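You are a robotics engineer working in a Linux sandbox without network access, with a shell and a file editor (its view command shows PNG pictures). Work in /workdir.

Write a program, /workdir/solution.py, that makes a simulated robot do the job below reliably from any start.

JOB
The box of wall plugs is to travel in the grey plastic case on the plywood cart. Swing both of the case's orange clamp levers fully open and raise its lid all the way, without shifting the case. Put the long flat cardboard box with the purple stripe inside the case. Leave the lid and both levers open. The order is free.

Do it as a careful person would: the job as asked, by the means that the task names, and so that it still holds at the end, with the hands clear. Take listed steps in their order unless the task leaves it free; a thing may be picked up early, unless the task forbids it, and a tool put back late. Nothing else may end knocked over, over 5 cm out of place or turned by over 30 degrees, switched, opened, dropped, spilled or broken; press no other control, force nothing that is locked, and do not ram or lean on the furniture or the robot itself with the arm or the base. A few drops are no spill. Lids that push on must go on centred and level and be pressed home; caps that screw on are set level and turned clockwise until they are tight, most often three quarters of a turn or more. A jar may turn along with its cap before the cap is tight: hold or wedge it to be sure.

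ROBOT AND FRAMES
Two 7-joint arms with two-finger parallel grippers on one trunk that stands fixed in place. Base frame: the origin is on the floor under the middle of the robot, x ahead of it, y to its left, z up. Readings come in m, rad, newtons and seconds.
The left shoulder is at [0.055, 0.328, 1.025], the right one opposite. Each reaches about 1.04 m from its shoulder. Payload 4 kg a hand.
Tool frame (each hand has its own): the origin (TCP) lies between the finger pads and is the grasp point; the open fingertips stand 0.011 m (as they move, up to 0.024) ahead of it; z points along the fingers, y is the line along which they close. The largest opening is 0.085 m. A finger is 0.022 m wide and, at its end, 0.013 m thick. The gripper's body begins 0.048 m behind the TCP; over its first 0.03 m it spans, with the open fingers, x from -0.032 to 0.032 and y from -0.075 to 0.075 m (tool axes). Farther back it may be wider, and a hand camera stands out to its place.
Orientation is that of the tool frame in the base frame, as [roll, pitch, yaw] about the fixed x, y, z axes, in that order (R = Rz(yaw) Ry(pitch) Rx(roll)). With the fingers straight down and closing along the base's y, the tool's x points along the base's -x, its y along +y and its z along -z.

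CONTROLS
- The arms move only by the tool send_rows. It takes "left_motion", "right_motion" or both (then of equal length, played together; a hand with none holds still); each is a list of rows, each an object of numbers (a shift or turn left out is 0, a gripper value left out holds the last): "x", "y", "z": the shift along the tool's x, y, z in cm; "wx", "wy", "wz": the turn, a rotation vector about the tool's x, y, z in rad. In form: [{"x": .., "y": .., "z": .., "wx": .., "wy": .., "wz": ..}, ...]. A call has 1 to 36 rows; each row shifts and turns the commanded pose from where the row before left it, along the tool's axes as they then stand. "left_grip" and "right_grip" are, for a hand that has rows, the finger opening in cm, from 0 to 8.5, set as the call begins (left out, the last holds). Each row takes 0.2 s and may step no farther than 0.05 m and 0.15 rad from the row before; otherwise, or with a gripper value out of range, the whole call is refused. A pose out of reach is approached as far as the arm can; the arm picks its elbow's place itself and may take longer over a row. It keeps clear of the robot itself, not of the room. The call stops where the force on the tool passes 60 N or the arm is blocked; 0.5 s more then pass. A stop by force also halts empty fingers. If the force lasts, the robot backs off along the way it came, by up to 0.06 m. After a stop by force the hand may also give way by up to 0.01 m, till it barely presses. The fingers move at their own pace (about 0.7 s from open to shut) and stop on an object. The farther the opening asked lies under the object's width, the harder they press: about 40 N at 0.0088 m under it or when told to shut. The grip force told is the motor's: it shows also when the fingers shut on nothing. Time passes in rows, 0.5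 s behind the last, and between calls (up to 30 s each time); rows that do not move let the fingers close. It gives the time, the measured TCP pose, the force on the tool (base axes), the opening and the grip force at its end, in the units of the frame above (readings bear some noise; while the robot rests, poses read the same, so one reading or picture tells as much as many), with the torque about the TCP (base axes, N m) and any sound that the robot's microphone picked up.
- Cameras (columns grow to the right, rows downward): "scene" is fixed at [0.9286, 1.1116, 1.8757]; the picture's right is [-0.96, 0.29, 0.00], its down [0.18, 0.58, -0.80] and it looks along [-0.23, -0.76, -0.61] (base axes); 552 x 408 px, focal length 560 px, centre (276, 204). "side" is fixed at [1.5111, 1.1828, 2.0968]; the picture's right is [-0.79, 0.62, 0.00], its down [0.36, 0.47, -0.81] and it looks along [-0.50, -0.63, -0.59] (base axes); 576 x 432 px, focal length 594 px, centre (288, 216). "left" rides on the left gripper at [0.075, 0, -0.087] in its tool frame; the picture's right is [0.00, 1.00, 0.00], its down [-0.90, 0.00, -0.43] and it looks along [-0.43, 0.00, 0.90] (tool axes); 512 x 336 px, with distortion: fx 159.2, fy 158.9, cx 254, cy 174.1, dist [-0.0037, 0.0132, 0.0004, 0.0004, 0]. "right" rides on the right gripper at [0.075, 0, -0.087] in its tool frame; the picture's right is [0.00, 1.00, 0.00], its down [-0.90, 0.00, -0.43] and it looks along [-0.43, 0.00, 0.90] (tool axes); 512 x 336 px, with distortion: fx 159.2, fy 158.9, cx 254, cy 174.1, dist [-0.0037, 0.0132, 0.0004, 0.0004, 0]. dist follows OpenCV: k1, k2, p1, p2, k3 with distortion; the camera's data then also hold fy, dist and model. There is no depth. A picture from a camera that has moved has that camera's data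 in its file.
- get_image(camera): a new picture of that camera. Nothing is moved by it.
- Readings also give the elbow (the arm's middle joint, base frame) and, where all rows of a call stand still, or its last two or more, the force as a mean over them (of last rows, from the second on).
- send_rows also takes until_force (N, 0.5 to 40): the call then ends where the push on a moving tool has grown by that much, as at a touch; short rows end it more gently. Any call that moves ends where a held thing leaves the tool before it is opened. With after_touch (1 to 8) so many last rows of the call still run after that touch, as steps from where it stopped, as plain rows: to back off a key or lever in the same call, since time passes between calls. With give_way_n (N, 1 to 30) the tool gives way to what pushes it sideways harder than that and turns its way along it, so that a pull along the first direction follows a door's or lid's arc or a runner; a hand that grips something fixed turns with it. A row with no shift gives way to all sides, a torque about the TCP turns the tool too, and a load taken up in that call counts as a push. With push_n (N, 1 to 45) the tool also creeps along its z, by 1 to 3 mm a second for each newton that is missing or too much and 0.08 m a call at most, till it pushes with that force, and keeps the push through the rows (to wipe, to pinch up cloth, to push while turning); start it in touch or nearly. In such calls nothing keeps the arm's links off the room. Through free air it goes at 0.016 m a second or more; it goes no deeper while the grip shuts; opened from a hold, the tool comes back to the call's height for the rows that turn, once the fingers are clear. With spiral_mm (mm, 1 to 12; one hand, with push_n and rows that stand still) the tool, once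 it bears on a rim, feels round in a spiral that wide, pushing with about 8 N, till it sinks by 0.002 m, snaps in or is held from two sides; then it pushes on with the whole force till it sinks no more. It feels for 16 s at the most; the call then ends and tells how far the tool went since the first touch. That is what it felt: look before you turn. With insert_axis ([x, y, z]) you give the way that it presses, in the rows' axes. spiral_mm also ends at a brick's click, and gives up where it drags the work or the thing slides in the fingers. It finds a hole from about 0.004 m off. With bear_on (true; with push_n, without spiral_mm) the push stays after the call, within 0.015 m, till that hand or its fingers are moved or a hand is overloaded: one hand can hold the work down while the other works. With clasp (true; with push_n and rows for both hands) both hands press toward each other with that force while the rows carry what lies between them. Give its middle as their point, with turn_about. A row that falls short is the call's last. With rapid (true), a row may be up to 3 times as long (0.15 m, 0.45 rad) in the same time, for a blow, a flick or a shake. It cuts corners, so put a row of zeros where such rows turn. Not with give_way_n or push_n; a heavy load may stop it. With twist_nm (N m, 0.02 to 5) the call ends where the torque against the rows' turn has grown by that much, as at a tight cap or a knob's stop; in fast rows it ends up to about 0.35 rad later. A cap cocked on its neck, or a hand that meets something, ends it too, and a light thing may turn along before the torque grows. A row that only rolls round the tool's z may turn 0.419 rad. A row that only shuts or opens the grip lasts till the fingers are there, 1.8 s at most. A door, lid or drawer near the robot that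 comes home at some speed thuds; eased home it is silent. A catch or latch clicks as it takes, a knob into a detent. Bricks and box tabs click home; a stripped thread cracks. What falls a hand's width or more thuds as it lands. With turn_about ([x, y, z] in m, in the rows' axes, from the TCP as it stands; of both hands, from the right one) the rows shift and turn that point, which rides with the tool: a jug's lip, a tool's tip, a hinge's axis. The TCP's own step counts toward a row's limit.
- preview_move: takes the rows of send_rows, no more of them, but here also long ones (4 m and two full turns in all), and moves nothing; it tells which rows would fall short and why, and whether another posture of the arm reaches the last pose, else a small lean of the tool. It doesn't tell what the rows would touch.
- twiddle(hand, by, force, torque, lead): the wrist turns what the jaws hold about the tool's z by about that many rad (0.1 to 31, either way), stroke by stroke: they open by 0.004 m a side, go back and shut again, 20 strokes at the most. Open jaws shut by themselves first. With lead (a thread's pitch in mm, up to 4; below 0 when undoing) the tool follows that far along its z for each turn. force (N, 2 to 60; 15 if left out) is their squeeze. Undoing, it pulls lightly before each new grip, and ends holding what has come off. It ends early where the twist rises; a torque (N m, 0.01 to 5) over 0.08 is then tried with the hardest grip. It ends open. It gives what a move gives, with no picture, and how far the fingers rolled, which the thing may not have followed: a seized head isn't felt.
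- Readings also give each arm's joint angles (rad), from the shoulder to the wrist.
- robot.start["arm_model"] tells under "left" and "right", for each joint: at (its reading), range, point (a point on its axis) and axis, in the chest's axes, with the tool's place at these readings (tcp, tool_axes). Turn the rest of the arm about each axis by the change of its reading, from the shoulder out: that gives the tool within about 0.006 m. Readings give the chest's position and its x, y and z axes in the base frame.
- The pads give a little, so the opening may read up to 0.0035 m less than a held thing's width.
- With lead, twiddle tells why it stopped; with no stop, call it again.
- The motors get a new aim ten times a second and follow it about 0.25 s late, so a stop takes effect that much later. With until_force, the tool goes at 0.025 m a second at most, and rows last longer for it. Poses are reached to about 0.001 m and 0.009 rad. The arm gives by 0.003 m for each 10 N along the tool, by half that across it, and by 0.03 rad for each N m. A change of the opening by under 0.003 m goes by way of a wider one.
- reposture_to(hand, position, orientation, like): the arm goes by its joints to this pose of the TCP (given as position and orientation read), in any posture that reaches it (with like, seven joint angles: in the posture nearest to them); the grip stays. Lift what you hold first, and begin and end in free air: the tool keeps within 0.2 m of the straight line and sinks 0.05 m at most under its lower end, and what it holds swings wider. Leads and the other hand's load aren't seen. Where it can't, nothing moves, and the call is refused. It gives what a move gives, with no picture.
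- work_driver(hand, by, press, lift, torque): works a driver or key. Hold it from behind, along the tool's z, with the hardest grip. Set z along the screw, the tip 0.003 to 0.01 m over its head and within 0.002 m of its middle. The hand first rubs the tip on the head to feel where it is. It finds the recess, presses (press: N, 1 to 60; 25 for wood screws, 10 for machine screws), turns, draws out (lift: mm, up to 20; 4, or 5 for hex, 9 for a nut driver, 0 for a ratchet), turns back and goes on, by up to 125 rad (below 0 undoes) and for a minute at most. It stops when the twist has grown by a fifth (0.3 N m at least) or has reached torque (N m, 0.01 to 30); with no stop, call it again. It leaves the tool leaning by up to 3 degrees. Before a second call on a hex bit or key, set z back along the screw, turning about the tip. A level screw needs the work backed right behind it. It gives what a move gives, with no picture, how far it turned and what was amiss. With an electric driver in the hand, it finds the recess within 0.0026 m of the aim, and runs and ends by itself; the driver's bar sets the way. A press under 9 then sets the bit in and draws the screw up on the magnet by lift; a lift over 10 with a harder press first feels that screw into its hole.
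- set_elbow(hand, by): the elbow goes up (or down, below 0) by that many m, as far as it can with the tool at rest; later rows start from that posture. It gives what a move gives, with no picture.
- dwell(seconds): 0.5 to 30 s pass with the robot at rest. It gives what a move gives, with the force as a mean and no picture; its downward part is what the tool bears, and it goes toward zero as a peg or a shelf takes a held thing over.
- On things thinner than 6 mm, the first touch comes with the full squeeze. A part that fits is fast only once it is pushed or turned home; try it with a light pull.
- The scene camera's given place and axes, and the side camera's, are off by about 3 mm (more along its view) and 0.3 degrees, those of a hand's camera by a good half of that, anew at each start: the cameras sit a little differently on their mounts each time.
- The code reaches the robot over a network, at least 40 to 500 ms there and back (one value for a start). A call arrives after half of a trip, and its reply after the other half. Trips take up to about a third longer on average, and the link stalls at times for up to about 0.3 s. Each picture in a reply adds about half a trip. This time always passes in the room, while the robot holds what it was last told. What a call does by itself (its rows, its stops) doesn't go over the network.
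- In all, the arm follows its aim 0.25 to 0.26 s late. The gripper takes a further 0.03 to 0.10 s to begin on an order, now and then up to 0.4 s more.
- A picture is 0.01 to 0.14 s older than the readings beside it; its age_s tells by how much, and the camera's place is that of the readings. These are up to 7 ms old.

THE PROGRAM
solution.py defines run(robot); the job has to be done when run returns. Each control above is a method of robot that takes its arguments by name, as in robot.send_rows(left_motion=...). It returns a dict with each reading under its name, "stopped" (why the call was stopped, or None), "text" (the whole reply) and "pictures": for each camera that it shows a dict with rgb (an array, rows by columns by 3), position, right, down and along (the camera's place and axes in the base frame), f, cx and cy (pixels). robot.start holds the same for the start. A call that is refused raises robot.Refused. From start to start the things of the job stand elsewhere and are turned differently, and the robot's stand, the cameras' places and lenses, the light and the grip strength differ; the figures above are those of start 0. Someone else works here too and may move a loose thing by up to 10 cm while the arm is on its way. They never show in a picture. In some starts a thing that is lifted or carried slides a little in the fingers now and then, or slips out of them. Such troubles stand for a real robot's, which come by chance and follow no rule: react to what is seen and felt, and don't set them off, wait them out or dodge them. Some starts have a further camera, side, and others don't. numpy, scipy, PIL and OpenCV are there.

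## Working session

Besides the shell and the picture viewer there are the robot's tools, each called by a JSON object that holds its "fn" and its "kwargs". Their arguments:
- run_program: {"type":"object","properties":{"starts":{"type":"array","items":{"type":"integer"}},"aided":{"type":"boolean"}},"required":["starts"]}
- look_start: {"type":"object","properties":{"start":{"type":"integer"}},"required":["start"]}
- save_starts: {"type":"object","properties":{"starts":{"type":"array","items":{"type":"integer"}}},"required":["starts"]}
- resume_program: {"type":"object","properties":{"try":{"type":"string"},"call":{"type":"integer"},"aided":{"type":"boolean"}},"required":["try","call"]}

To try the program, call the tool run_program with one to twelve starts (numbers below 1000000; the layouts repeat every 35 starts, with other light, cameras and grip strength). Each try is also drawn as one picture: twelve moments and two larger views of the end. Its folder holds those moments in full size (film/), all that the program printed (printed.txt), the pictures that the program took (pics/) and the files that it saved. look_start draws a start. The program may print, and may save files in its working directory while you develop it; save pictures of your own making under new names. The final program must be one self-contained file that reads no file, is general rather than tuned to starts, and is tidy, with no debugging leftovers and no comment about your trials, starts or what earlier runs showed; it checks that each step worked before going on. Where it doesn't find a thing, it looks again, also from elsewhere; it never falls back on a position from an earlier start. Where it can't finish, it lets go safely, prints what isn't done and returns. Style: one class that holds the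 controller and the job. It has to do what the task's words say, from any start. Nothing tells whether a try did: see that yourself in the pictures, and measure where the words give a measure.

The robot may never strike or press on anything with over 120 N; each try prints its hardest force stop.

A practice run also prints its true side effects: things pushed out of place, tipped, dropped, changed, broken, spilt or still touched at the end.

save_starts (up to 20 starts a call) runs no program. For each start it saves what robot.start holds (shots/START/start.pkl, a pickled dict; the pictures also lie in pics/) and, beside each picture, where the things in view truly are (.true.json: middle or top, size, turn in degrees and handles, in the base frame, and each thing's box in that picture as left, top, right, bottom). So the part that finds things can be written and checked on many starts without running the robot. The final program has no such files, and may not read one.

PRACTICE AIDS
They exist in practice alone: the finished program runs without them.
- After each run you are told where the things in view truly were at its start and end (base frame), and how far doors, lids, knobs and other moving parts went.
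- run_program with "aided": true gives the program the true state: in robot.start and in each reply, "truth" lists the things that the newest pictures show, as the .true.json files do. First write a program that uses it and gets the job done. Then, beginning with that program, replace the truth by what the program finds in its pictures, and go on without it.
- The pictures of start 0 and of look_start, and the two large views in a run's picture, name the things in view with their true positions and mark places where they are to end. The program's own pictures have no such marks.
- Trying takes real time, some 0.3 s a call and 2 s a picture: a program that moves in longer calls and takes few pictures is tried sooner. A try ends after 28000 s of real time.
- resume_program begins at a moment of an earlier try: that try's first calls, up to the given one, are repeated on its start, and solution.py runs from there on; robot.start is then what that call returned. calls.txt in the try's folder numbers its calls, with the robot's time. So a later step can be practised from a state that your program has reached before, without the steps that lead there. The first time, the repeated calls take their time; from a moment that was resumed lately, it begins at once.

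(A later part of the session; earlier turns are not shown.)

```bash
cd /workdir && ls -la . src dev && cat src/10_geometry.py
```

```text
.:
total 68
drwxr-xr-x  9 agent agent  4096 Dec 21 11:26 .
drwxr-xr-x 22 root  root   4096 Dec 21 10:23 ..
drwxr-xr-x  2 agent agent  4096 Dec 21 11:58 dev
drwxr-xr-x  2 agent agent  4096 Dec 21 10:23 pics
drwxr-xr-x 16 agent agent  4096 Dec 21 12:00 runs
drwxr-xr-x 37 agent agent  4096 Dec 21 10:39 shots
-rw-r--r--  1 agent agent 31049 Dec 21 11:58 solution.py
drwxr-xr-x  2 agent agent  4096 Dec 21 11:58 src
drwxr-xr-x  3 agent agent  4096 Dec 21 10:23 start0
drwxr-xr-x  2 agent agent  4096 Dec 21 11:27 view

dev:
total 104
drwxr-xr-x 2 agent agent 4096 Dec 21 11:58 .
drwxr-xr-x 9 agent agent 4096 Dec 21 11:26 ..
-rw-r--r-- 1 agent agent 2527 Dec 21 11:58 aid.py
-rw-r--r-- 1 agent agent 3658 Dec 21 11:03 base.py
-rw-r--r-- 1 agent agent 1356 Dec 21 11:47 common.py
-rw-r--r-- 1 agent agent 1703 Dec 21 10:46 e1.py
-rw-r--r-- 1 agent agent 1331 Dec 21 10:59 e2.py
-rw-r--r-- 1 agent agent 2367 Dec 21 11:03 e3.py
-rw-r--r-- 1 agent agent 2143 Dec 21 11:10 e4.py
-rw-r--r-- 1 agent agent 1310 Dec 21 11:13 e5.py
-rw-r--r-- 1 agent agent 1349 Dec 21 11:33 e6.py
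-rw-r--r-- 1 agent agent 2087 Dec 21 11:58 fake.py
-rw-r--r-- 1 agent agent 1653 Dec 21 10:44 kin.py
-rw-r--r-- 1 agent agent  522 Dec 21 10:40 mont.py
-rw-r--r-- 1 agent agent 1308 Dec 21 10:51 ov.py
-rw-r--r-- 1 agent agent 4218 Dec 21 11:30 plan1.py
-rw-r--r-- 1 agent agent 3287 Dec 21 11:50 plan2.py
-rw-r--r-- 1 agent agent 1253 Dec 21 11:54 plan3.py
-rw-r--r-- 1 agent agent  547 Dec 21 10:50 pm.py
-rw-r--r-- 1 agent agent  587 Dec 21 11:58 r1.py
-rw-r--r-- 1 agent agent  707 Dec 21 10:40 summ.py
-rw-r--r-- 1 agent agent  844 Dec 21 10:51 t1.py
-rw-r--r-- 1 agent agent 1256 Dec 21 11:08 t2.py
-rw-r--r-- 1 agent agent 1126 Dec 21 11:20 t3.py
-rw-r--r-- 1 agent agent  932 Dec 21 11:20 truth.py

src:
total 44
drwxr-xr-x 2 agent agent  4096 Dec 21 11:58 .
drwxr-xr-x 9 agent agent  4096 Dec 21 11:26 ..
-rw-r--r-- 1 agent agent 12612 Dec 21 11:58 10_geometry.py
-rw-r--r-- 1 agent agent  8348 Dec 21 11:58 20_plans.py
-rw-r--r-- 1 agent agent  6975 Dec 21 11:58 40_job.py
"""Swing the case's two levers open, raise its lid and put the box of wall plugs inside.

Poses are 4x4 matrices. A block (a cuboid) is the 4x4 matrix that maps the cube [-1, 1]^3 onto it.
The case's frame lies on the bench under the case's middle: x to its front, y along its hinge, z up.
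"""
import itertools

import cv2
import numpy as np
from scipy import ndimage
from scipy.spatial.transform import Rotation

X, Y, Z = np.eye(3)
CUBE = np.array(list(itertools.product((-1.0, 1.0), repeat=3)))


# ---------------------------------------------------------------- poses and blocks

def unit(v):
    return v / np.maximum(np.linalg.norm(v, axis=-1, keepdims=True), 1e-12)


def pose(position=(0, 0, 0), axes=np.eye(3)):
    position = np.asarray(position, float)
    out = np.zeros(np.broadcast_shapes(position.shape[:-1], axes.shape[:-2]) + (4, 4))
    out[..., :3, :3], out[..., :3, 3], out[..., 3, 3] = axes, position, 1
    return out


def spin(vector):
    """Rotation matrices of rotation vectors."""
    vector = np.asarray(vector, float)
    return Rotation.from_rotvec(vector.reshape(-1, 3)).as_matrix().reshape(vector.shape + (3,))


def swing(pivot, axis, degrees):
    """The motion that turns about an axis through a pivot."""
    return pose(pivot, spin(np.radians(degrees)[..., None] * axis)) @ pose(-pivot)


def place(frame, points):
    return points @ frame[..., :3, :3].swapaxes(-1, -2) + frame[..., None, :3, 3]


def block(x, y, z):
    low, high = np.array([x, y, z], float).T
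    return pose((low + high) / 2, np.diag(np.abs(high - low) / 2))


def grown(blocks, margin):
    out = np.array(blocks)
    out[..., :3, :3] *= 1 + margin / np.linalg.norm(out[..., :3, :3], axis=-2, keepdims=True)
    return out


def blend(start, end, shares):
    """Poses on the straight way between two poses; the shares of the way become the last index."""
    turn = end[..., :3, :3] @ start[..., :3, :3].swapaxes(-1, -2)
    turn = Rotation.from_matrix(turn.reshape(-1, 3, 3)).as_rotvec().reshape(turn.shape[:-2] + (1, 3))
    shares = np.asarray(shares)[:, None]
    position = start[..., None, :3, 3] * (1 - shares) + end[..., None, :3, 3] * shares
    return pose(position, spin(turn * shares) @ start[..., None, :3, :3])


def apart(a, b):
    """Distance and angle between two poses."""
    cosine = (np.sum(a[..., :3, :3] * b[..., :3, :3], axis=(-1, -2)) - 1) / 2
    return np.linalg.norm(a[..., :3, 3] - b[..., :3, 3], axis=-1), np.arccos(np.clip(cosine, -1, 1))


def subdivide(start, goals, step, angle):
    """The way from a pose through the goals, in steps no longer than given."""
    out = []
    for goal in goals:
        distance, turn = apart(start, goal)
        count = max(1, int(np.ceil(max(distance / step, turn / angle))))
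        out.extend(blend(start, goal, np.arange(1, count + 1) / count))
        start = goal
    return np.array(out)


def shadows(a, b):
    """The axes that may part two blocks, with the blocks' offset and joint half width along each."""
    a, b = np.broadcast_arrays(a.astype(np.float32), b.astype(np.float32))
    edges = np.concatenate([a[..., :3, :3], b[..., :3, :3]], -1)
    ways = unit(edges.swapaxes(-1, -2))
    across = np.cross(ways[..., :3, None, :], ways[..., None, 3:, :]).reshape(ways.shape[:-2] + (9, 3))
    across = np.where(np.abs(across).sum(-1, keepdims=True) < 1e-3, ways[..., :1, :], across)
    axes = np.concatenate([ways, unit(across)], -2)
    return axes, (axes @ (b - a)[..., :3, 3:])[..., 0], np.abs(axes @ edges).sum(-1)


def clearance(moving, fixed, far=0.08):
    """The least gap, up to far, between two sets of blocks (last index); below 0 where they overlap."""
    a, b = np.broadcast_arrays(moving[..., :, None, :, :], fixed[..., None, :, :, :])
    half = np.linalg.norm(fixed[..., :3, :3], axis=-2)
    middle = (moving[..., :, None, None, :3, 3] - fixed[..., None, :, None, :3, 3]) @ (
        fixed[..., :3, :3] / half[..., None, :])[..., None, :, :, :]
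    radius = np.linalg.norm(moving[..., :3, :3], axis=(-1, -2))[..., None]
    near = np.linalg.norm(np.maximum(np.abs(middle[..., 0, :]) - half[..., None, :, :], 0), axis=-1) - radius < far
    gaps = np.full(near.shape, far)
    _, offset, width = shadows(a[near], b[near])
    gaps[near] = np.minimum((np.abs(offset) - width).max(-1), far)
    return gaps.min((-1, -2))


def travel(moving, fixed, way):
    """How far a set of blocks goes along a way till it meets another (inf: never), and the contact's normal."""
    axes, offset, width = shadows(moving[..., :, None, :, :], fixed[..., None, :, :, :])
    rate = (axes * np.asarray(way)[..., None, None, None, :]).sum(-1)
    rate = np.where(np.abs(rate) < 1e-6, 1e-6, rate)
    enter, leave = offset / rate - width / np.abs(rate), offset / rate + width / np.abs(rate)
    normal = np.take_along_axis(axes, enter.argmax(-1)[..., None, None], -2)[..., 0, :]
    first = np.where(enter.max(-1) <= leave.min(-1), enter.max(-1), np.inf)
    first, normal = first.reshape(first.shape[:-2] + (-1,)), normal.reshape(first.shape[:-2] + (-1, 3))
    return first.min(-1), np.take_along_axis(normal, first.argmin(-1)[..., None, None], -2)[..., 0, :]


def search(score, bounds, tries=600, rounds=12):
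    """The best parameters within bounds and their score: the best of random samples, bred on."""
    random = np.random.default_rng(0)
    low, high = np.array(bounds, float).T
    samples = random.uniform(low, high, (tries, len(low)))
    values = np.concatenate([score(part) for part in np.array_split(samples, 1 + tries // 200)])
    for count in np.geomspace(32, 8, rounds).astype(int):
        kept = np.argsort(-values)[:count]
        samples, values = samples[kept], values[kept]
        parent, a, b = samples[random.integers(count, size=(3, 64))]
        step = (a - b) * random.uniform(0, 0.8, (64, 1)) + random.normal(size=a.shape) * (high - low) * count / 1200
        fresh = np.clip(parent + step, low, high)
        samples, values = np.vstack([samples, fresh]), np.concatenate([values, score(fresh)])
    return samples[values.argmax()], values.max()


def merit(margin, enough):
    """Score of a margin: 0 with enough, -1 with none, and falling fast below that."""
    lack = np.clip(1 - margin / enough, 0, 30)
    return -np.where(lack < 1, lack ** 2, 25 * lack - 24)


# ---------------------------------------------------------------- the things of the job

BENCH_HEIGHT = 0.88

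BODY = block((-0.13, 0.13), (-0.18, 0.18), (0, 0.085))
FLOOR = 0.005
BOTTOM = block((-0.13, 0.13), (-0.18, 0.18), (-0.1, FLOOR))
WALLS = np.array([block((s * 0.125, s * 0.13), (-0.18, 0.18), (0, 0.085)) for s in (-1, 1)]
                 + [block((-0.13, 0.13), (s * 0.175, s * 0.18), (0, 0.085)) for s in (-1, 1)])
LID_TOP, LID_FRONT = 0.11, 0.13
LID = block((-0.13, 0.13), (-0.18, 0.18), (0.085, LID_TOP))
TAB = block((0.13, 0.144), (-0.05, 0.05), (0.097, 0.105))
HINGE = np.array([-0.134, 0, 0.097])
LID_OPEN, LID_PUSHED = 105.0, 105.8     # degrees: its stop, and the finger's aim
LEVER_LENGTH = 0.0525
LEVER = block((-0.005, 0.005), (-0.018, 0.018), (-0.003, LEVER_LENGTH))     # about its pivot
PIVOTS = np.array([[0.137, -0.108, 0.055], [0.137, 0.108, 0.055]])
LEVER_OPEN = 80.0

# Other things may stand anywhere round the case and its open levers, up to this height.
CLUTTER = (-0.5, 0.21)
SURROUNDINGS = np.array([block((0.19, 2), (-2, 2), CLUTTER), block((-2, -0.16), (-2, 2), CLUTTER),
                         block((-2, 2), (0.21, 2), CLUTTER), block((-2, 2), (-2, -0.21), CLUTTER)])

PLUG_BOX = block((-0.0875, 0.0875), (-0.025, 0.025), (-0.021, 0.021))


def lid_frame(degrees):
    return swing(HINGE, -Y, np.asarray(degrees, float))


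def lever_frame(index, degrees):
    return pose(PIVOTS[index], spin(np.radians(degrees)[..., None] * Y))


def case_blocks(lid, levers):
    """The case with its lid and levers at these angles: lid, tab, levers, walls and floor."""
    lid = lid_frame(lid)[..., None, :, :] @ np.array([LID, TAB])
    rest = np.array([lever_frame(index, angle) @ LEVER for index, angle in enumerate(levers)] + [*WALLS, BOTTOM])
    return np.concatenate([lid, np.broadcast_to(rest, lid.shape[:-3] + rest.shape)], -3)


# ---------------------------------------------------------------- the robot

HANDS = ('left', 'right')
OTHER = dict(zip(HANDS, HANDS[::-1]))
SHOULDERS = {'left': np.array([0.06, 0.335, 1.025]), 'right': np.array([0.06, -0.335, 1.025])}
JOINT_SIGNS = {'left': np.ones(7), 'right': np.array([-1, 1, -1, 1, -1, 1, -1])}
FULL_OPENING, HOOK_OPENING = 0.085, 0.075
UPPER_ARM, FOREARM, HAND_LENGTH = 0.4208, 0.3143, 0.3095
AT_REST = np.array([0, -0.18, 0, 1.41, 0, 1.1, 0])      # joint angles with the hand drawn back and high
FINGERS = 4                 # the first blocks of the hand are the two pads and their backs


def fingertip(opening):
    """How far the fingertips stand ahead of the TCP."""
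    return np.sqrt(0.0575 ** 2 - (opening / 2 - 0.0055) ** 2) - 0.0343


def hand_blocks(opening):
    """The hand in the tool frame: pads, finger backs, knuckles, links, palm, body, plug, cameras and wrist."""
    half, tip = opening / 2, fingertip(opening)
    knuckle = -0.033 + 2.4 * (tip - fingertip(FULL_OPENING))
    slant = np.arcsin((half - 0.0055) / 0.0575)
    finger = [block((-0.011, 0.011), (half, half + 0.0075), (tip - 0.0375, tip)),
              block((-0.009, 0.009), (half + 0.0075, half + 0.0135), (tip - 0.045, tip - 0.005)),
              block((-0.007, 0.007), (half + 0.012, half + 0.036), (-0.07, knuckle)),
              pose([0, 0.0127, -0.079], spin(-slant * X)) @ block((-0.0195, 0.0195), (-0.006, 0.006), (0, 0.064))]
    fingers = [pose(axes=np.diag([side, side, 1])) @ part for part in finger for side in (-1, 1)]
    return np.array(fingers + [block((-0.02, 0.02), (-0.03, 0.03), (-0.07, -0.05)),
                               block((-0.032, 0.032), (-0.04, 0.04), (-0.145, -0.062)),
                               block((-0.054, -0.03), (-0.022, 0.022), (-0.125, -0.083)),
                               block((0.03, 0.1), (-0.02, 0.02), (-0.13, -0.083)),
                               block((0.03, 0.09), (-0.047, 0.047), (-0.2, -0.145)),
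                               block((-0.038, 0.038), (-0.038, 0.038), (-0.31, -0.145))])


def aimed(shoulder, target, angles):
    """Tool axes: from pointing at the target with the camera on top, dipped, veered and rolled by three angles."""
    ahead = unit((target - shoulder) * [1, 1, 0])
    level = np.stack([np.broadcast_to(Z, ahead.shape), np.cross(ahead, Z), ahead], -1)
    dip, veer, roll = np.moveaxis(np.radians(angles), -1, 0)[..., None]
    return level @ spin(-dip * Y + veer * X) @ spin(roll * Z)


def arm_shape(shoulder, tools):
    """With the elbow up, at these tool poses: the reach to spare (m), the arm's two links and its joint angles."""
    wrist = tools[..., :3, 3] - HAND_LENGTH * tools[..., :3, 2]
    span = np.linalg.norm(wrist - shoulder, axis=-1, keepdims=True)
    along = (wrist - shoulder) / span
    side = unit(np.cross(along, Z))
    foot = np.clip((span ** 2 + UPPER_ARM ** 2 - FOREARM ** 2) / (2 * span), 0, UPPER_ARM)
    elbow = shoulder + along * foot + np.cross(side, along) * np.sqrt(UPPER_ARM ** 2 - foot ** 2)
    links, leans = [], []
    for a, b, length in ((shoulder, elbow, UPPER_ARM), (elbow, wrist, FOREARM)):
        way = unit(b - a)
        axes = np.stack([np.cross(side, way), side, way], -1)
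        links.append(pose((a + b) / 2, axes * [0.045, 0.055, length / 2 + 0.03]))
        leans.append(np.arctan2(axes[..., 2, 0], way[..., 2]))
    hand = axes.swapaxes(-1, -2) @ tools[..., :3, :3]
    joints = np.stack([-np.arctan2(along[..., 1], along[..., 0]), leans[0], 0 * leans[0], leans[1] - leans[0],
                       np.arctan2(-hand[..., 1, 2], -hand[..., 0, 2]), np.arccos(np.clip(hand[..., 2, 2], -1, 1)),
                       np.arctan2(-hand[..., 2, 1], hand[..., 2, 0])], -1)
    rolls = np.abs(np.unwrap(joints[..., [4, 6]], axis=-2)).max(-1)
    spare = np.minimum.reduce([UPPER_ARM + FOREARM - 0.004 - span[..., 0], span[..., 0] - 0.27,
                               0.2 * (1.98 - joints[..., 5]), 0.1 * (2.85 - rolls)])
    return spare, np.stack(links, -3), joints


def arm_pose(shoulder, joints):
    """The tool poses at these joint angles, with the elbow up."""
    q = np.moveaxis(joints, -1, 0)[..., None]
    upper = spin(-q[0] * Z) @ spin(q[1] * Y)
    fore = upper @ spin(q[3] * Y)
    axes = fore @ spin((q[4] + np.pi) * Z) @ spin(-q[5] * Y) @ spin(q[6] * Z)
    return pose(shoulder + UPPER_ARM * upper[..., 2] + FOREARM * fore[..., 2] + HAND_LENGTH * axes[..., 2], axes)
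```

```bash
cd /workdir && cat src/20_plans.py src/40_job.py dev/aid.py dev/r1.py
```

```text
# ---------------------------------------------------------------- plans, all in the case's frame

def leading(blocks, way, softness):
    """The foremost spot of a set of blocks along a way, as a mean of its corners, and how far they reach."""
    corners = place(blocks, CUBE).reshape(blocks.shape[:-3] + (-1, 3))
    reach = corners @ way
    weight = np.exp((reach - reach.max(-1, keepdims=True)) / softness)[..., None]
    return (corners * weight).sum(-2) / weight.sum(-2), reach.max(-1)


def arm_merit(shoulder, path, hand, lid):
    """Score of tool poses for reach, for the arm's room beside the lid and for keeping over the things round about."""
    spare, links, joints = arm_shape(shoulder, path)
    parts = np.concatenate([path[..., None, :, :] @ hand, links], -3)
    beside = clearance(links, (lid_frame(lid) @ LID)[..., None, :, :], 0.05)
    near = clearance(parts[..., 2:-3, :, :], SURROUNDINGS, 0.0)
    far = clearance(parts[..., [-3, -1], :, :], SURROUNDINGS, 0.03)
    return (merit(spare.min(-1), 0.04) + merit(beside.min(-1), 0.05) + 10 * near.min(-1)
            + 40 * (far.min(-1) - 0.03) - 0.05 * (joints[..., [4, 6]] ** 2).sum(-1).max(-1))


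def plan_lever(shoulder, index, levers, lid, goal):
    """The shut fingers drag the lever's top out by friction, then get behind it and push it to the goal angle.

    Gives the score and the tool poses of the drag (none where the lever stands out already) and of the push.
    """
    hand = hand_blocks(0)
    drag = np.linspace(min(levers[index], 39), 40, 5)
    push = np.linspace(max(levers[index] - 6, 34), goal, 5)
    others = np.delete(case_blocks(lid, levers), 2 + index, 0)

    def lay_out(choice):
        axes = aimed(shoulder, PIVOTS[index], choice[:, :3])
        tips = pose(axes=axes)[:, None] @ hand[:FINGERS]
        sideways = choice[:, 3:] * Y
        lowest, depth = leading(tips, -Z, 0.0015)
        top = lever_frame(index, drag) @ pose(LEVER_LENGTH * Z)
        first = (top[0, :3, 3] + 0.001 * X + sideways - lowest) * [1, 1, 0] + (top[0, 2, 3] + depth[:, None]) * Z
        free, _ = travel(pose(first + 0.05 * X)[:, None] @ tips, (pose(0.004 * X) @ LID)[None], -X)
        first[:, 0] += np.maximum(0.05 - free, 0)
        held = place(top, np.clip(first + lowest - top[0, :3, 3], -0.005, 0.005) * X).swapaxes(0, 1)
        dragged = first[:, None] + held - held[:, :1] + 0.02 * Z
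        fall, normal = travel(pose(dragged)[:, :, None] @ tips[:, None], (lever_frame(index, drag) @ LEVER)[:, None], -Z)
        dragged -= np.minimum(fall, 0.05)[..., None] * Z
        pushed, square = [], []
        for frame in lever_frame(index, push):
            way = frame[:3, 0]
            spot, _ = leading(tips, unit(way - 0.6 * frame[:3, 2]), 0.0015)
            behind = place(frame, np.array([[-0.025, 0, LEVER_LENGTH - 0.0065]])) + sideways - spot
            gap, face = travel(pose(behind)[:, None] @ tips, (frame @ LEVER)[None], way)
            pushed.append(behind + np.minimum(gap, 0.05)[:, None] * way)
            square.append(np.abs(face @ way))
        return (pose(dragged, axes[:, None]), pose(np.stack(pushed, 1), axes[:, None]),
                merit(np.abs(normal[:, 0, 2]) - 0.9, 0.1) + merit(np.min(square, 0) - 0.7, 0.3))

    def score(choice):
        dragged, pushed, contact = lay_out(choice)
        path = np.concatenate([dragged[:, ::4], pushed[:, ::2]], 1)
        parts = path[:, :, None] @ hand
        own = (lever_frame(index, np.r_[drag[::4], push[::2]]) @ LEVER)[:, None]
        gap = np.minimum(clearance(parts[:, :, FINGERS:], others, 0.012), clearance(parts[:, :, FINGERS:], own, 0.012))
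        return (contact + merit(gap.min(1) + 0.002, 0.012) + arm_merit(shoulder, path[:, [0, 1, 4]], hand, lid)
                + merit(clearance(parts[:, 2:, :FINGERS], others, 0.006).min(1), 0.006))

    choice, value = search(score, [(25, 88), (-50, 50), (-110, 110), (-0.006, 0.006)], 400)
    dragged, pushed, _ = lay_out(choice[None])
    return value, dragged[0] if levers[index] < 32 else dragged[0, :0], pushed[0]


def hook_entry(tool, angle):
    """From under the tab of the lid at this angle, the pose a little lower and clear of the tab."""
    return pose(lid_frame(angle)[:3, :3] @ [0.02, 0, -0.006]) @ tool


def plan_hook(shoulder, start):
    """One finger of the open hand goes under the lid's tab and follows its arc from the start angle to the stop.

    Gives the score and the tool poses along the arc.
    """
    hand = hand_blocks(HOOK_OPENING)

    def lay_out(choice, angles):
        lids = lid_frame(angles)
        risen = np.sin(np.radians(np.minimum(angles, 90)))[:, None]
        axes = aimed(shoulder, (lids @ TAB)[:, :3, 3], choice[:, None, :3] + risen * choice[:, None, 3:6])
        lower = (aimed(shoulder, TAB[:3, 3], choice[:, :3])[:, 2, 1] < 0).astype(int)
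        axes = lids[:, :3, :3].swapaxes(-1, -2) @ axes
        finger = pose(axes=axes)[:, :, None] @ hand[np.stack([lower, lower + 2], 1)][:, None]
        spot, reach = leading(finger, -X, 0.004)
        below = np.stack([LID_FRONT + 0.0035 + reach, choice[:, 6:] - spot[..., 1], 0.03 - spot[..., 2]], -1)
        rise, face = travel(pose(below)[:, :, None] @ finger, TAB[None], Z)
        _, outer = travel(pose(below + 0.005 * X)[:, :, None] @ finger, TAB[None], Z)
        square = np.minimum(np.abs(face[..., 2]), np.abs(outer[..., 2])).min(1)
        return lids @ pose(below + np.minimum(rise, 0.1)[..., None] * Z, axes), merit(square - 0.55, 0.4)

    def score(choice):
        angles = start + (LID_PUSHED - start) * np.array([0, 0.14, 0.33, 0.57, 0.8, 1])
        path, contact = lay_out(choice, angles)
        parts, case = path[:, :, None] @ hand, case_blocks(angles, [LEVER_OPEN] * 2)
        gap = clearance(parts[:, :, FINGERS:], case, 0.01).min(1)
        tips = clearance(parts[:, :, :FINGERS], np.delete(case, 1, 1), 0.003).min(1)
        path[:, 0] = hook_entry(path[:, 0], start)
        return 2 * contact + merit(gap + 0.001, 0.01) + merit(tips, 0.003) + arm_merit(shoulder, path, hand, angles)

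    bounds = [(10, 50), (-70, 70), (-130, 130), (-50, 10), (-40, 40), (-40, 40), (-0.043, 0.043)]
    choice, value = search(score, bounds, 800, 20)
    angles = np.unique(np.r_[np.arange(start, 97, 3.5), np.linspace(max(start, 97), LID_PUSHED, 5)])
    return value, lay_out(choice[None], angles)[0][0]


def plan_way(shoulder, case, start, goal, hand, fixed):
    """A way between two tool poses: up and back from each, and between these by the joints, drawn in as needed.

    Gives the least gap to the fixed blocks away from the ends, and the tool poses.
    """
    shoulder = place(np.linalg.inv(case), shoulder[None])[0]
    rest = AT_REST + np.arctan2(case[1, 0], case[0, 0]) * np.eye(7)[0]

    def lay_out(choice, shares):
        ends = [pose(end[:3, 3] + up[:, None] * Z - back[:, None] * end[:3, 2], end[:3, :3])
                for end, up, back in ((start, *choice.T[:2]), (goal, *choice.T[2:4]))]
        first, last = (arm_shape(shoulder, end[:, None])[2] for end in ends)
        for joints in (first, last):
            joints[..., 0] -= 2 * np.pi * np.round((joints[..., 0] - rest[0]) / (2 * np.pi))
        joints = first + (last - first) * shares[:, None]
        drawn_in = (rest - joints) * [1, 1, 1, 1, 0, 0.5, 0] * choice[:, None, 4:]
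        middle = arm_pose(shoulder, joints + drawn_in * np.sin(np.pi * shares)[:, None])
        legs = np.array([0.15, 0.5, 1])
        return np.concatenate([blend(start, ends[0], legs), middle, blend(goal, ends[1], legs[::-1])], 1)

    def gaps(path):
        spare, links, _ = arm_shape(shoulder, path)
        parts = np.concatenate([path[..., None, :, :] @ hand, links], -3)
        return spare, clearance(parts, fixed, 0.04), clearance(np.delete(parts, -2, -3), SURROUNDINGS, 0.05)

    def score(choice):
        path = lay_out(choice, np.arange(1, 10) / 10)
        spare, gap, over = gaps(path)
        distance, turn = apart(path[:, 1:], path[:, :-1])
        length = np.maximum(distance, 0.2 * turn).sum(1)
        return (merit(spare, 0.02) + merit(gap, 0.04) + 20 * (over - 0.05)).sum(1) - 4 * length

    choice, _ = search(score, [(0, 0.25), (0, 0.2), (0, 0.25), (0, 0.2), (0, 1)], 60, 4)
    path = lay_out(choice[None], np.arange(1, 16) / 16)[0]
    return gaps(path[1:-1])[1].min(), np.concatenate([path, [goal]])


# ---------------------------------------------------------------- the controller and the job

class Job:
    def __init__(self, robot):
        self.robot = robot
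        self.readings = robot.start
        self.aim = {hand: self.tool(hand) for hand in HANDS}
        self.opening = {hand: FULL_OPENING for hand in HANDS}
        self.load = {hand: None for hand in HANDS}      # the held box's pose in the tool frame
        self.postured = set()
        self.heard = ''
        self.case = pose()
        self.lid, self.levers = 0.0, [0.0, 0.0]

    # ---- moving

    def tool(self, hand):
        axes = Rotation.from_euler('xyz', self.readings[f'{hand}_orientation']).as_matrix()
        return pose(self.readings[f'{hand}_position'], axes)

    def in_case(self, poses):
        return np.linalg.inv(self.case) @ poses

    def shoulder(self, hand):
        """The shoulder in the case's frame."""
        return self.in_case(pose(SHOULDERS[hand]))[:3, 3]

    def rows(self, hand, path):
        steps = np.linalg.inv(np.concatenate([[self.aim[hand]], path[:-1]])) @ path
        numbers = np.hstack([100 * steps[:, :3, 3], Rotation.from_matrix(steps[:, :3, :3]).as_rotvec()])
        return [dict(zip(('x', 'y', 'z', 'wx', 'wy', 'wz'), row)) for row in numbers.tolist()]

    def move(self, hand, goals, step=0.045, opening=None, touch=None):
        """Goes through the poses. Tells whether the force on the tool stopped it on the way."""
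        options = {} if touch is None else {'until_force': touch}
        if opening is not None:
            options[f'{hand}_grip'], self.opening[hand] = 100 * opening, opening
        path = subdivide(self.aim[hand], goals, step, 0.14)
        for part in np.array_split(path, -(-len(path) // 36)):
            self.readings = self.robot.send_rows(**{f'{hand}_motion': self.rows(hand, part)}, **options)
            self.heard += ' '.join(line for line in self.readings['text'].splitlines() if line.startswith('heard'))
            self.aim[hand] = part[-1]
            distance, turn = apart(self.tool(hand), part[-1])
            if self.readings['stopped'] or distance > 0.008 or turn > 0.04:
                self.aim[hand] = self.tool(hand)
                if touch is None or not self.readings['stopped']:
                    raise RuntimeError(f'the {hand} hand fell short: {self.readings["stopped"] or "out of reach"}')
                return True
        return False

    def hand_shape(self, hand):
        blocks = hand_blocks(self.opening[hand])
        return blocks if self.load[hand] is None else np.concatenate([[self.load[hand] @ PLUG_BOX], blocks])

    def way(self, hand, goal):
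        """A clear way to a pose, past the case and the other arm."""
        other = OTHER[hand]
        tool = self.in_case(self.aim[other])
        fixed = np.concatenate([case_blocks(self.lid, self.levers), tool @ self.hand_shape(other),
                                arm_shape(self.shoulder(other), tool[None])[1][0]])
        start, goal = self.in_case(np.array([self.aim[hand], goal]))
        gap, path = plan_way(SHOULDERS[hand], self.case, start, goal, self.hand_shape(hand), fixed)
        if gap < 0:
            raise RuntimeError(f'no clear way for the {hand} hand')
        return self.case @ path

    def reposture(self, hand, like):
        """At rest, takes up the posture that the plans count on, with the wrist turned as for the given pose."""
        joints = AT_REST.copy()
        joints[[4, 6]] = arm_shape(SHOULDERS[hand], like[None])[2][0, [4, 6]]
        goal = arm_pose(SHOULDERS[hand], joints)
        self.readings = self.robot.reposture_to(
            hand=hand, position=goal[:3, 3].tolist(), like=(joints * JOINT_SIGNS[hand]).tolist(),
            orientation=Rotation.from_matrix(goal[:3, :3]).as_euler('xyz').tolist())
        self.aim[hand] = goal
        self.postured.add(hand)

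    def rest(self, hand):
        goal = arm_pose(SHOULDERS[hand], AT_REST)
        if hand in self.postured and apart(self.aim[hand], goal)[0] > 0.01:
            self.move(hand, self.way(hand, goal))

    def reaches(self, hand, path):
        picks = np.unique(np.linspace(0, len(path) - 1, 36).round().astype(int))
        return 'short' not in self.robot.preview_move(**{f'{hand}_motion': self.rows(hand, path[picks])})['text']

    def go(self, hand, task, opening=None):
        """Brings the hand to the first pose of a task, in a posture that gets through all of it."""
        if opening is not None:
            self.opening[hand] = opening
        if hand not in self.postured:
            self.move(hand, [pose(0.12 * Z) @ self.aim[hand]], opening=opening)
            self.reposture(hand, task[0])
        path = self.way(hand, task[0])
        if not self.reaches(hand, np.concatenate([path, task])):
            self.rest(hand)
            self.reposture(hand, task[0])
            path = self.way(hand, task[0])
        self.move(hand, path, opening=opening)

    def best_hand(self, plan, *arguments):
        """The hand whose plan scores best, and that plan."""
        plans = {hand: plan(self.shoulder(hand), *arguments) for hand in HANDS}
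        busy = {hand: apart(self.aim[hand], self.case)[0] < 0.4 for hand in HANDS}
        hand = max(HANDS, key=lambda hand: plans[hand][0] + 0.5 * busy[hand])
        return (hand, *plans[hand])

    # ---- levers and lid

    def swing_lever(self, index, goal):
        hand, value, drag, push = self.best_hand(plan_lever, index, self.levers, self.lid, goal)
        drag, push = self.case @ drag, self.case @ push
        hover = pose(0.014 * Z) @ np.concatenate([drag, push])[0]
        self.rest(OTHER[hand])
        self.go(hand, np.concatenate([[hover], drag, push]), opening=0)
        if len(drag):
            self.move(hand, [pose(-0.005 * Z) @ drag[0]], step=0.004, touch=2.5)
            offset = self.aim[hand][2, 3] - drag[0, 2, 3]
            print('offset', offset)
            press = np.linspace(0.003, 0.002, len(drag))[:, None]
            self.move(hand, pose((offset - press) * Z) @ drag, step=0.005)
            self.move(hand, [pose(0.008 * Z) @ drag[-1], pose(0.014 * Z) @ push[0]], step=0.008)
        self.heard = ''
        self.move(hand, [*push, push[-1]], step=0.005)
        self.move(hand, [pose(0.012 * Z) @ push[-2]], step=0.01)
        self.levers[index] = LEVER_OPEN if 'click' in self.heard else goal

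    def raise_lid(self):
        hand, value, arc = self.best_hand(plan_hook, self.lid)
        entry = hook_entry(arc[0], self.lid)
        under = pose(lid_frame(self.lid)[:3, :3] @ [0, 0, -0.006]) @ arc[0]
        leave = hook_entry(hook_entry(arc[-1], LID_OPEN), LID_OPEN)
        self.rest(OTHER[hand])
        self.go(hand, self.case @ np.concatenate([[entry], arc]), opening=HOOK_OPENING)
        self.move(hand, [self.case @ under], step=0.005)
        self.move(hand, self.case @ arc)
        self.lid = LID_OPEN
        self.move(hand, self.case @ np.array([arc[-3], leave]), step=0.01)

import time
np.set_printoptions(suppress=True,precision=3,linewidth=200)
class Spy:
    """dev: logs each call"""
    def __init__(s,robot): s.r=robot; s.start=robot.start; s.Refused=robot.Refused; s.truth={}; s.note(robot.start); s.job=None
    def note(s,res):
        for t in res.get('truth') or []: s.truth[t['name']]=t
    def state(s):
        T=s.truth
        try: return [T[k]['now'] for k in('wiring case first catch','wiring case second catch','wiring case lid')],T['wiring case second catch']['pivot'][:2],T['wall plug box']['centre']
        except KeyError: return ''
    def __getattr__(s,name):
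        def call(**kw):
            import sys
            who=[]; f=sys._getframe(1)
            while f and len(who)<3: who.append(f.f_code.co_name); f=f.f_back
            who='<'.join(w for w in who if w not in('move',))
            try: res=getattr(s.r,name)(**kw)
            except s.Refused as e: print('  REFUSED',name,who,e); raise
            s.note(res)
            if name=='preview_move':
                if 'short' in res['text']: print('  preview',res['text'][:300])
            elif name=='get_image': print('  pic',kw['camera'],who)
            else:
                h=kw.get('hand') or ('left' if 'left_motion' in kw else 'right')
                T=pose(res[h+'_position'],Rotation.from_euler('xyz',res[h+'_orientation']).as_matrix()); L=np.linalg.inv(s.job.case)@T
                sp,links,j=arm_shape(SHOULDERS[h],T[None]); q=np.array(res[h+'_joint angles'])*JOINT_SIGNS[h]
                el=links[0,0,:3,3]*2-SHOULDERS[h]
                snd=[l[:90] for l in res['text'].split('\n') if not l.startswith(('t:','left','right','chest'))]
                print('  %5.1f'%res['t'],h[0],who,len(kw.get(h+'_motion',[])),'at',np.round(L[:3,3]*1000).astype(int),'F',np.round(s.job.case[:3,:3].T@res[h+'_force'],1),'g%.0f'%(1000*res[h+'_finger_gap']),'q',np.round(q,1),'el',np.round(1000*(res[h+'_elbow']-el)).astype(int),'sp%.0f'%(1000*sp[0]),*s.state(),*snd)
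            return res
        return call
def true_case(T):
    l=T['wiring case lid']; a=T['wiring case first catch']; b=T['wiring case second catch']
    v=unit(np.array(b['pivot'])-a['pivot']); u=np.array([v[1],-v[0],0.])
    m=(np.array(b['pivot'])+a['pivot'])/2
    if u@(m-l['pivot'])<0: u=-u
    d=m-l['pivot']; yaw=np.arctan2(u[1],u[0])+0.6*np.arcsin(np.cross(u,d/np.linalg.norm(d[:2]))[2])
    u=np.array([np.cos(yaw),np.sin(yaw),0]); c=(2*(m-0.137*u)+np.array(l['pivot'])+0.134*u)/3
    return pose([c[0],c[1],0.88],spin(yaw*Z))
def run(robot):
    spy=Spy(robot); job=Job(spy); spy.job=job
    job.case=true_case(spy.truth)
    order=sorted((0,1),key=lambda k:min(np.linalg.norm(job.shoulder(h)-PIVOTS[k]) for h in HANDS))
    later=[]
    for k in order:
        goal=77
        v=job.best_hand(plan_lever,k,job.levers,0,77)[1]
        if v<-4 and job.best_hand(plan_lever,k,[55,55],105,77)[1]>v: goal=55; later.append(k)
        print('lever',k,v,goal)
        job.swing_lever(k,goal)
    job.case=true_case(spy.truth)
    job.raise_lid()
    for k in later: job.swing_lever(k,77)
    for h in HANDS: job.rest(h)
```

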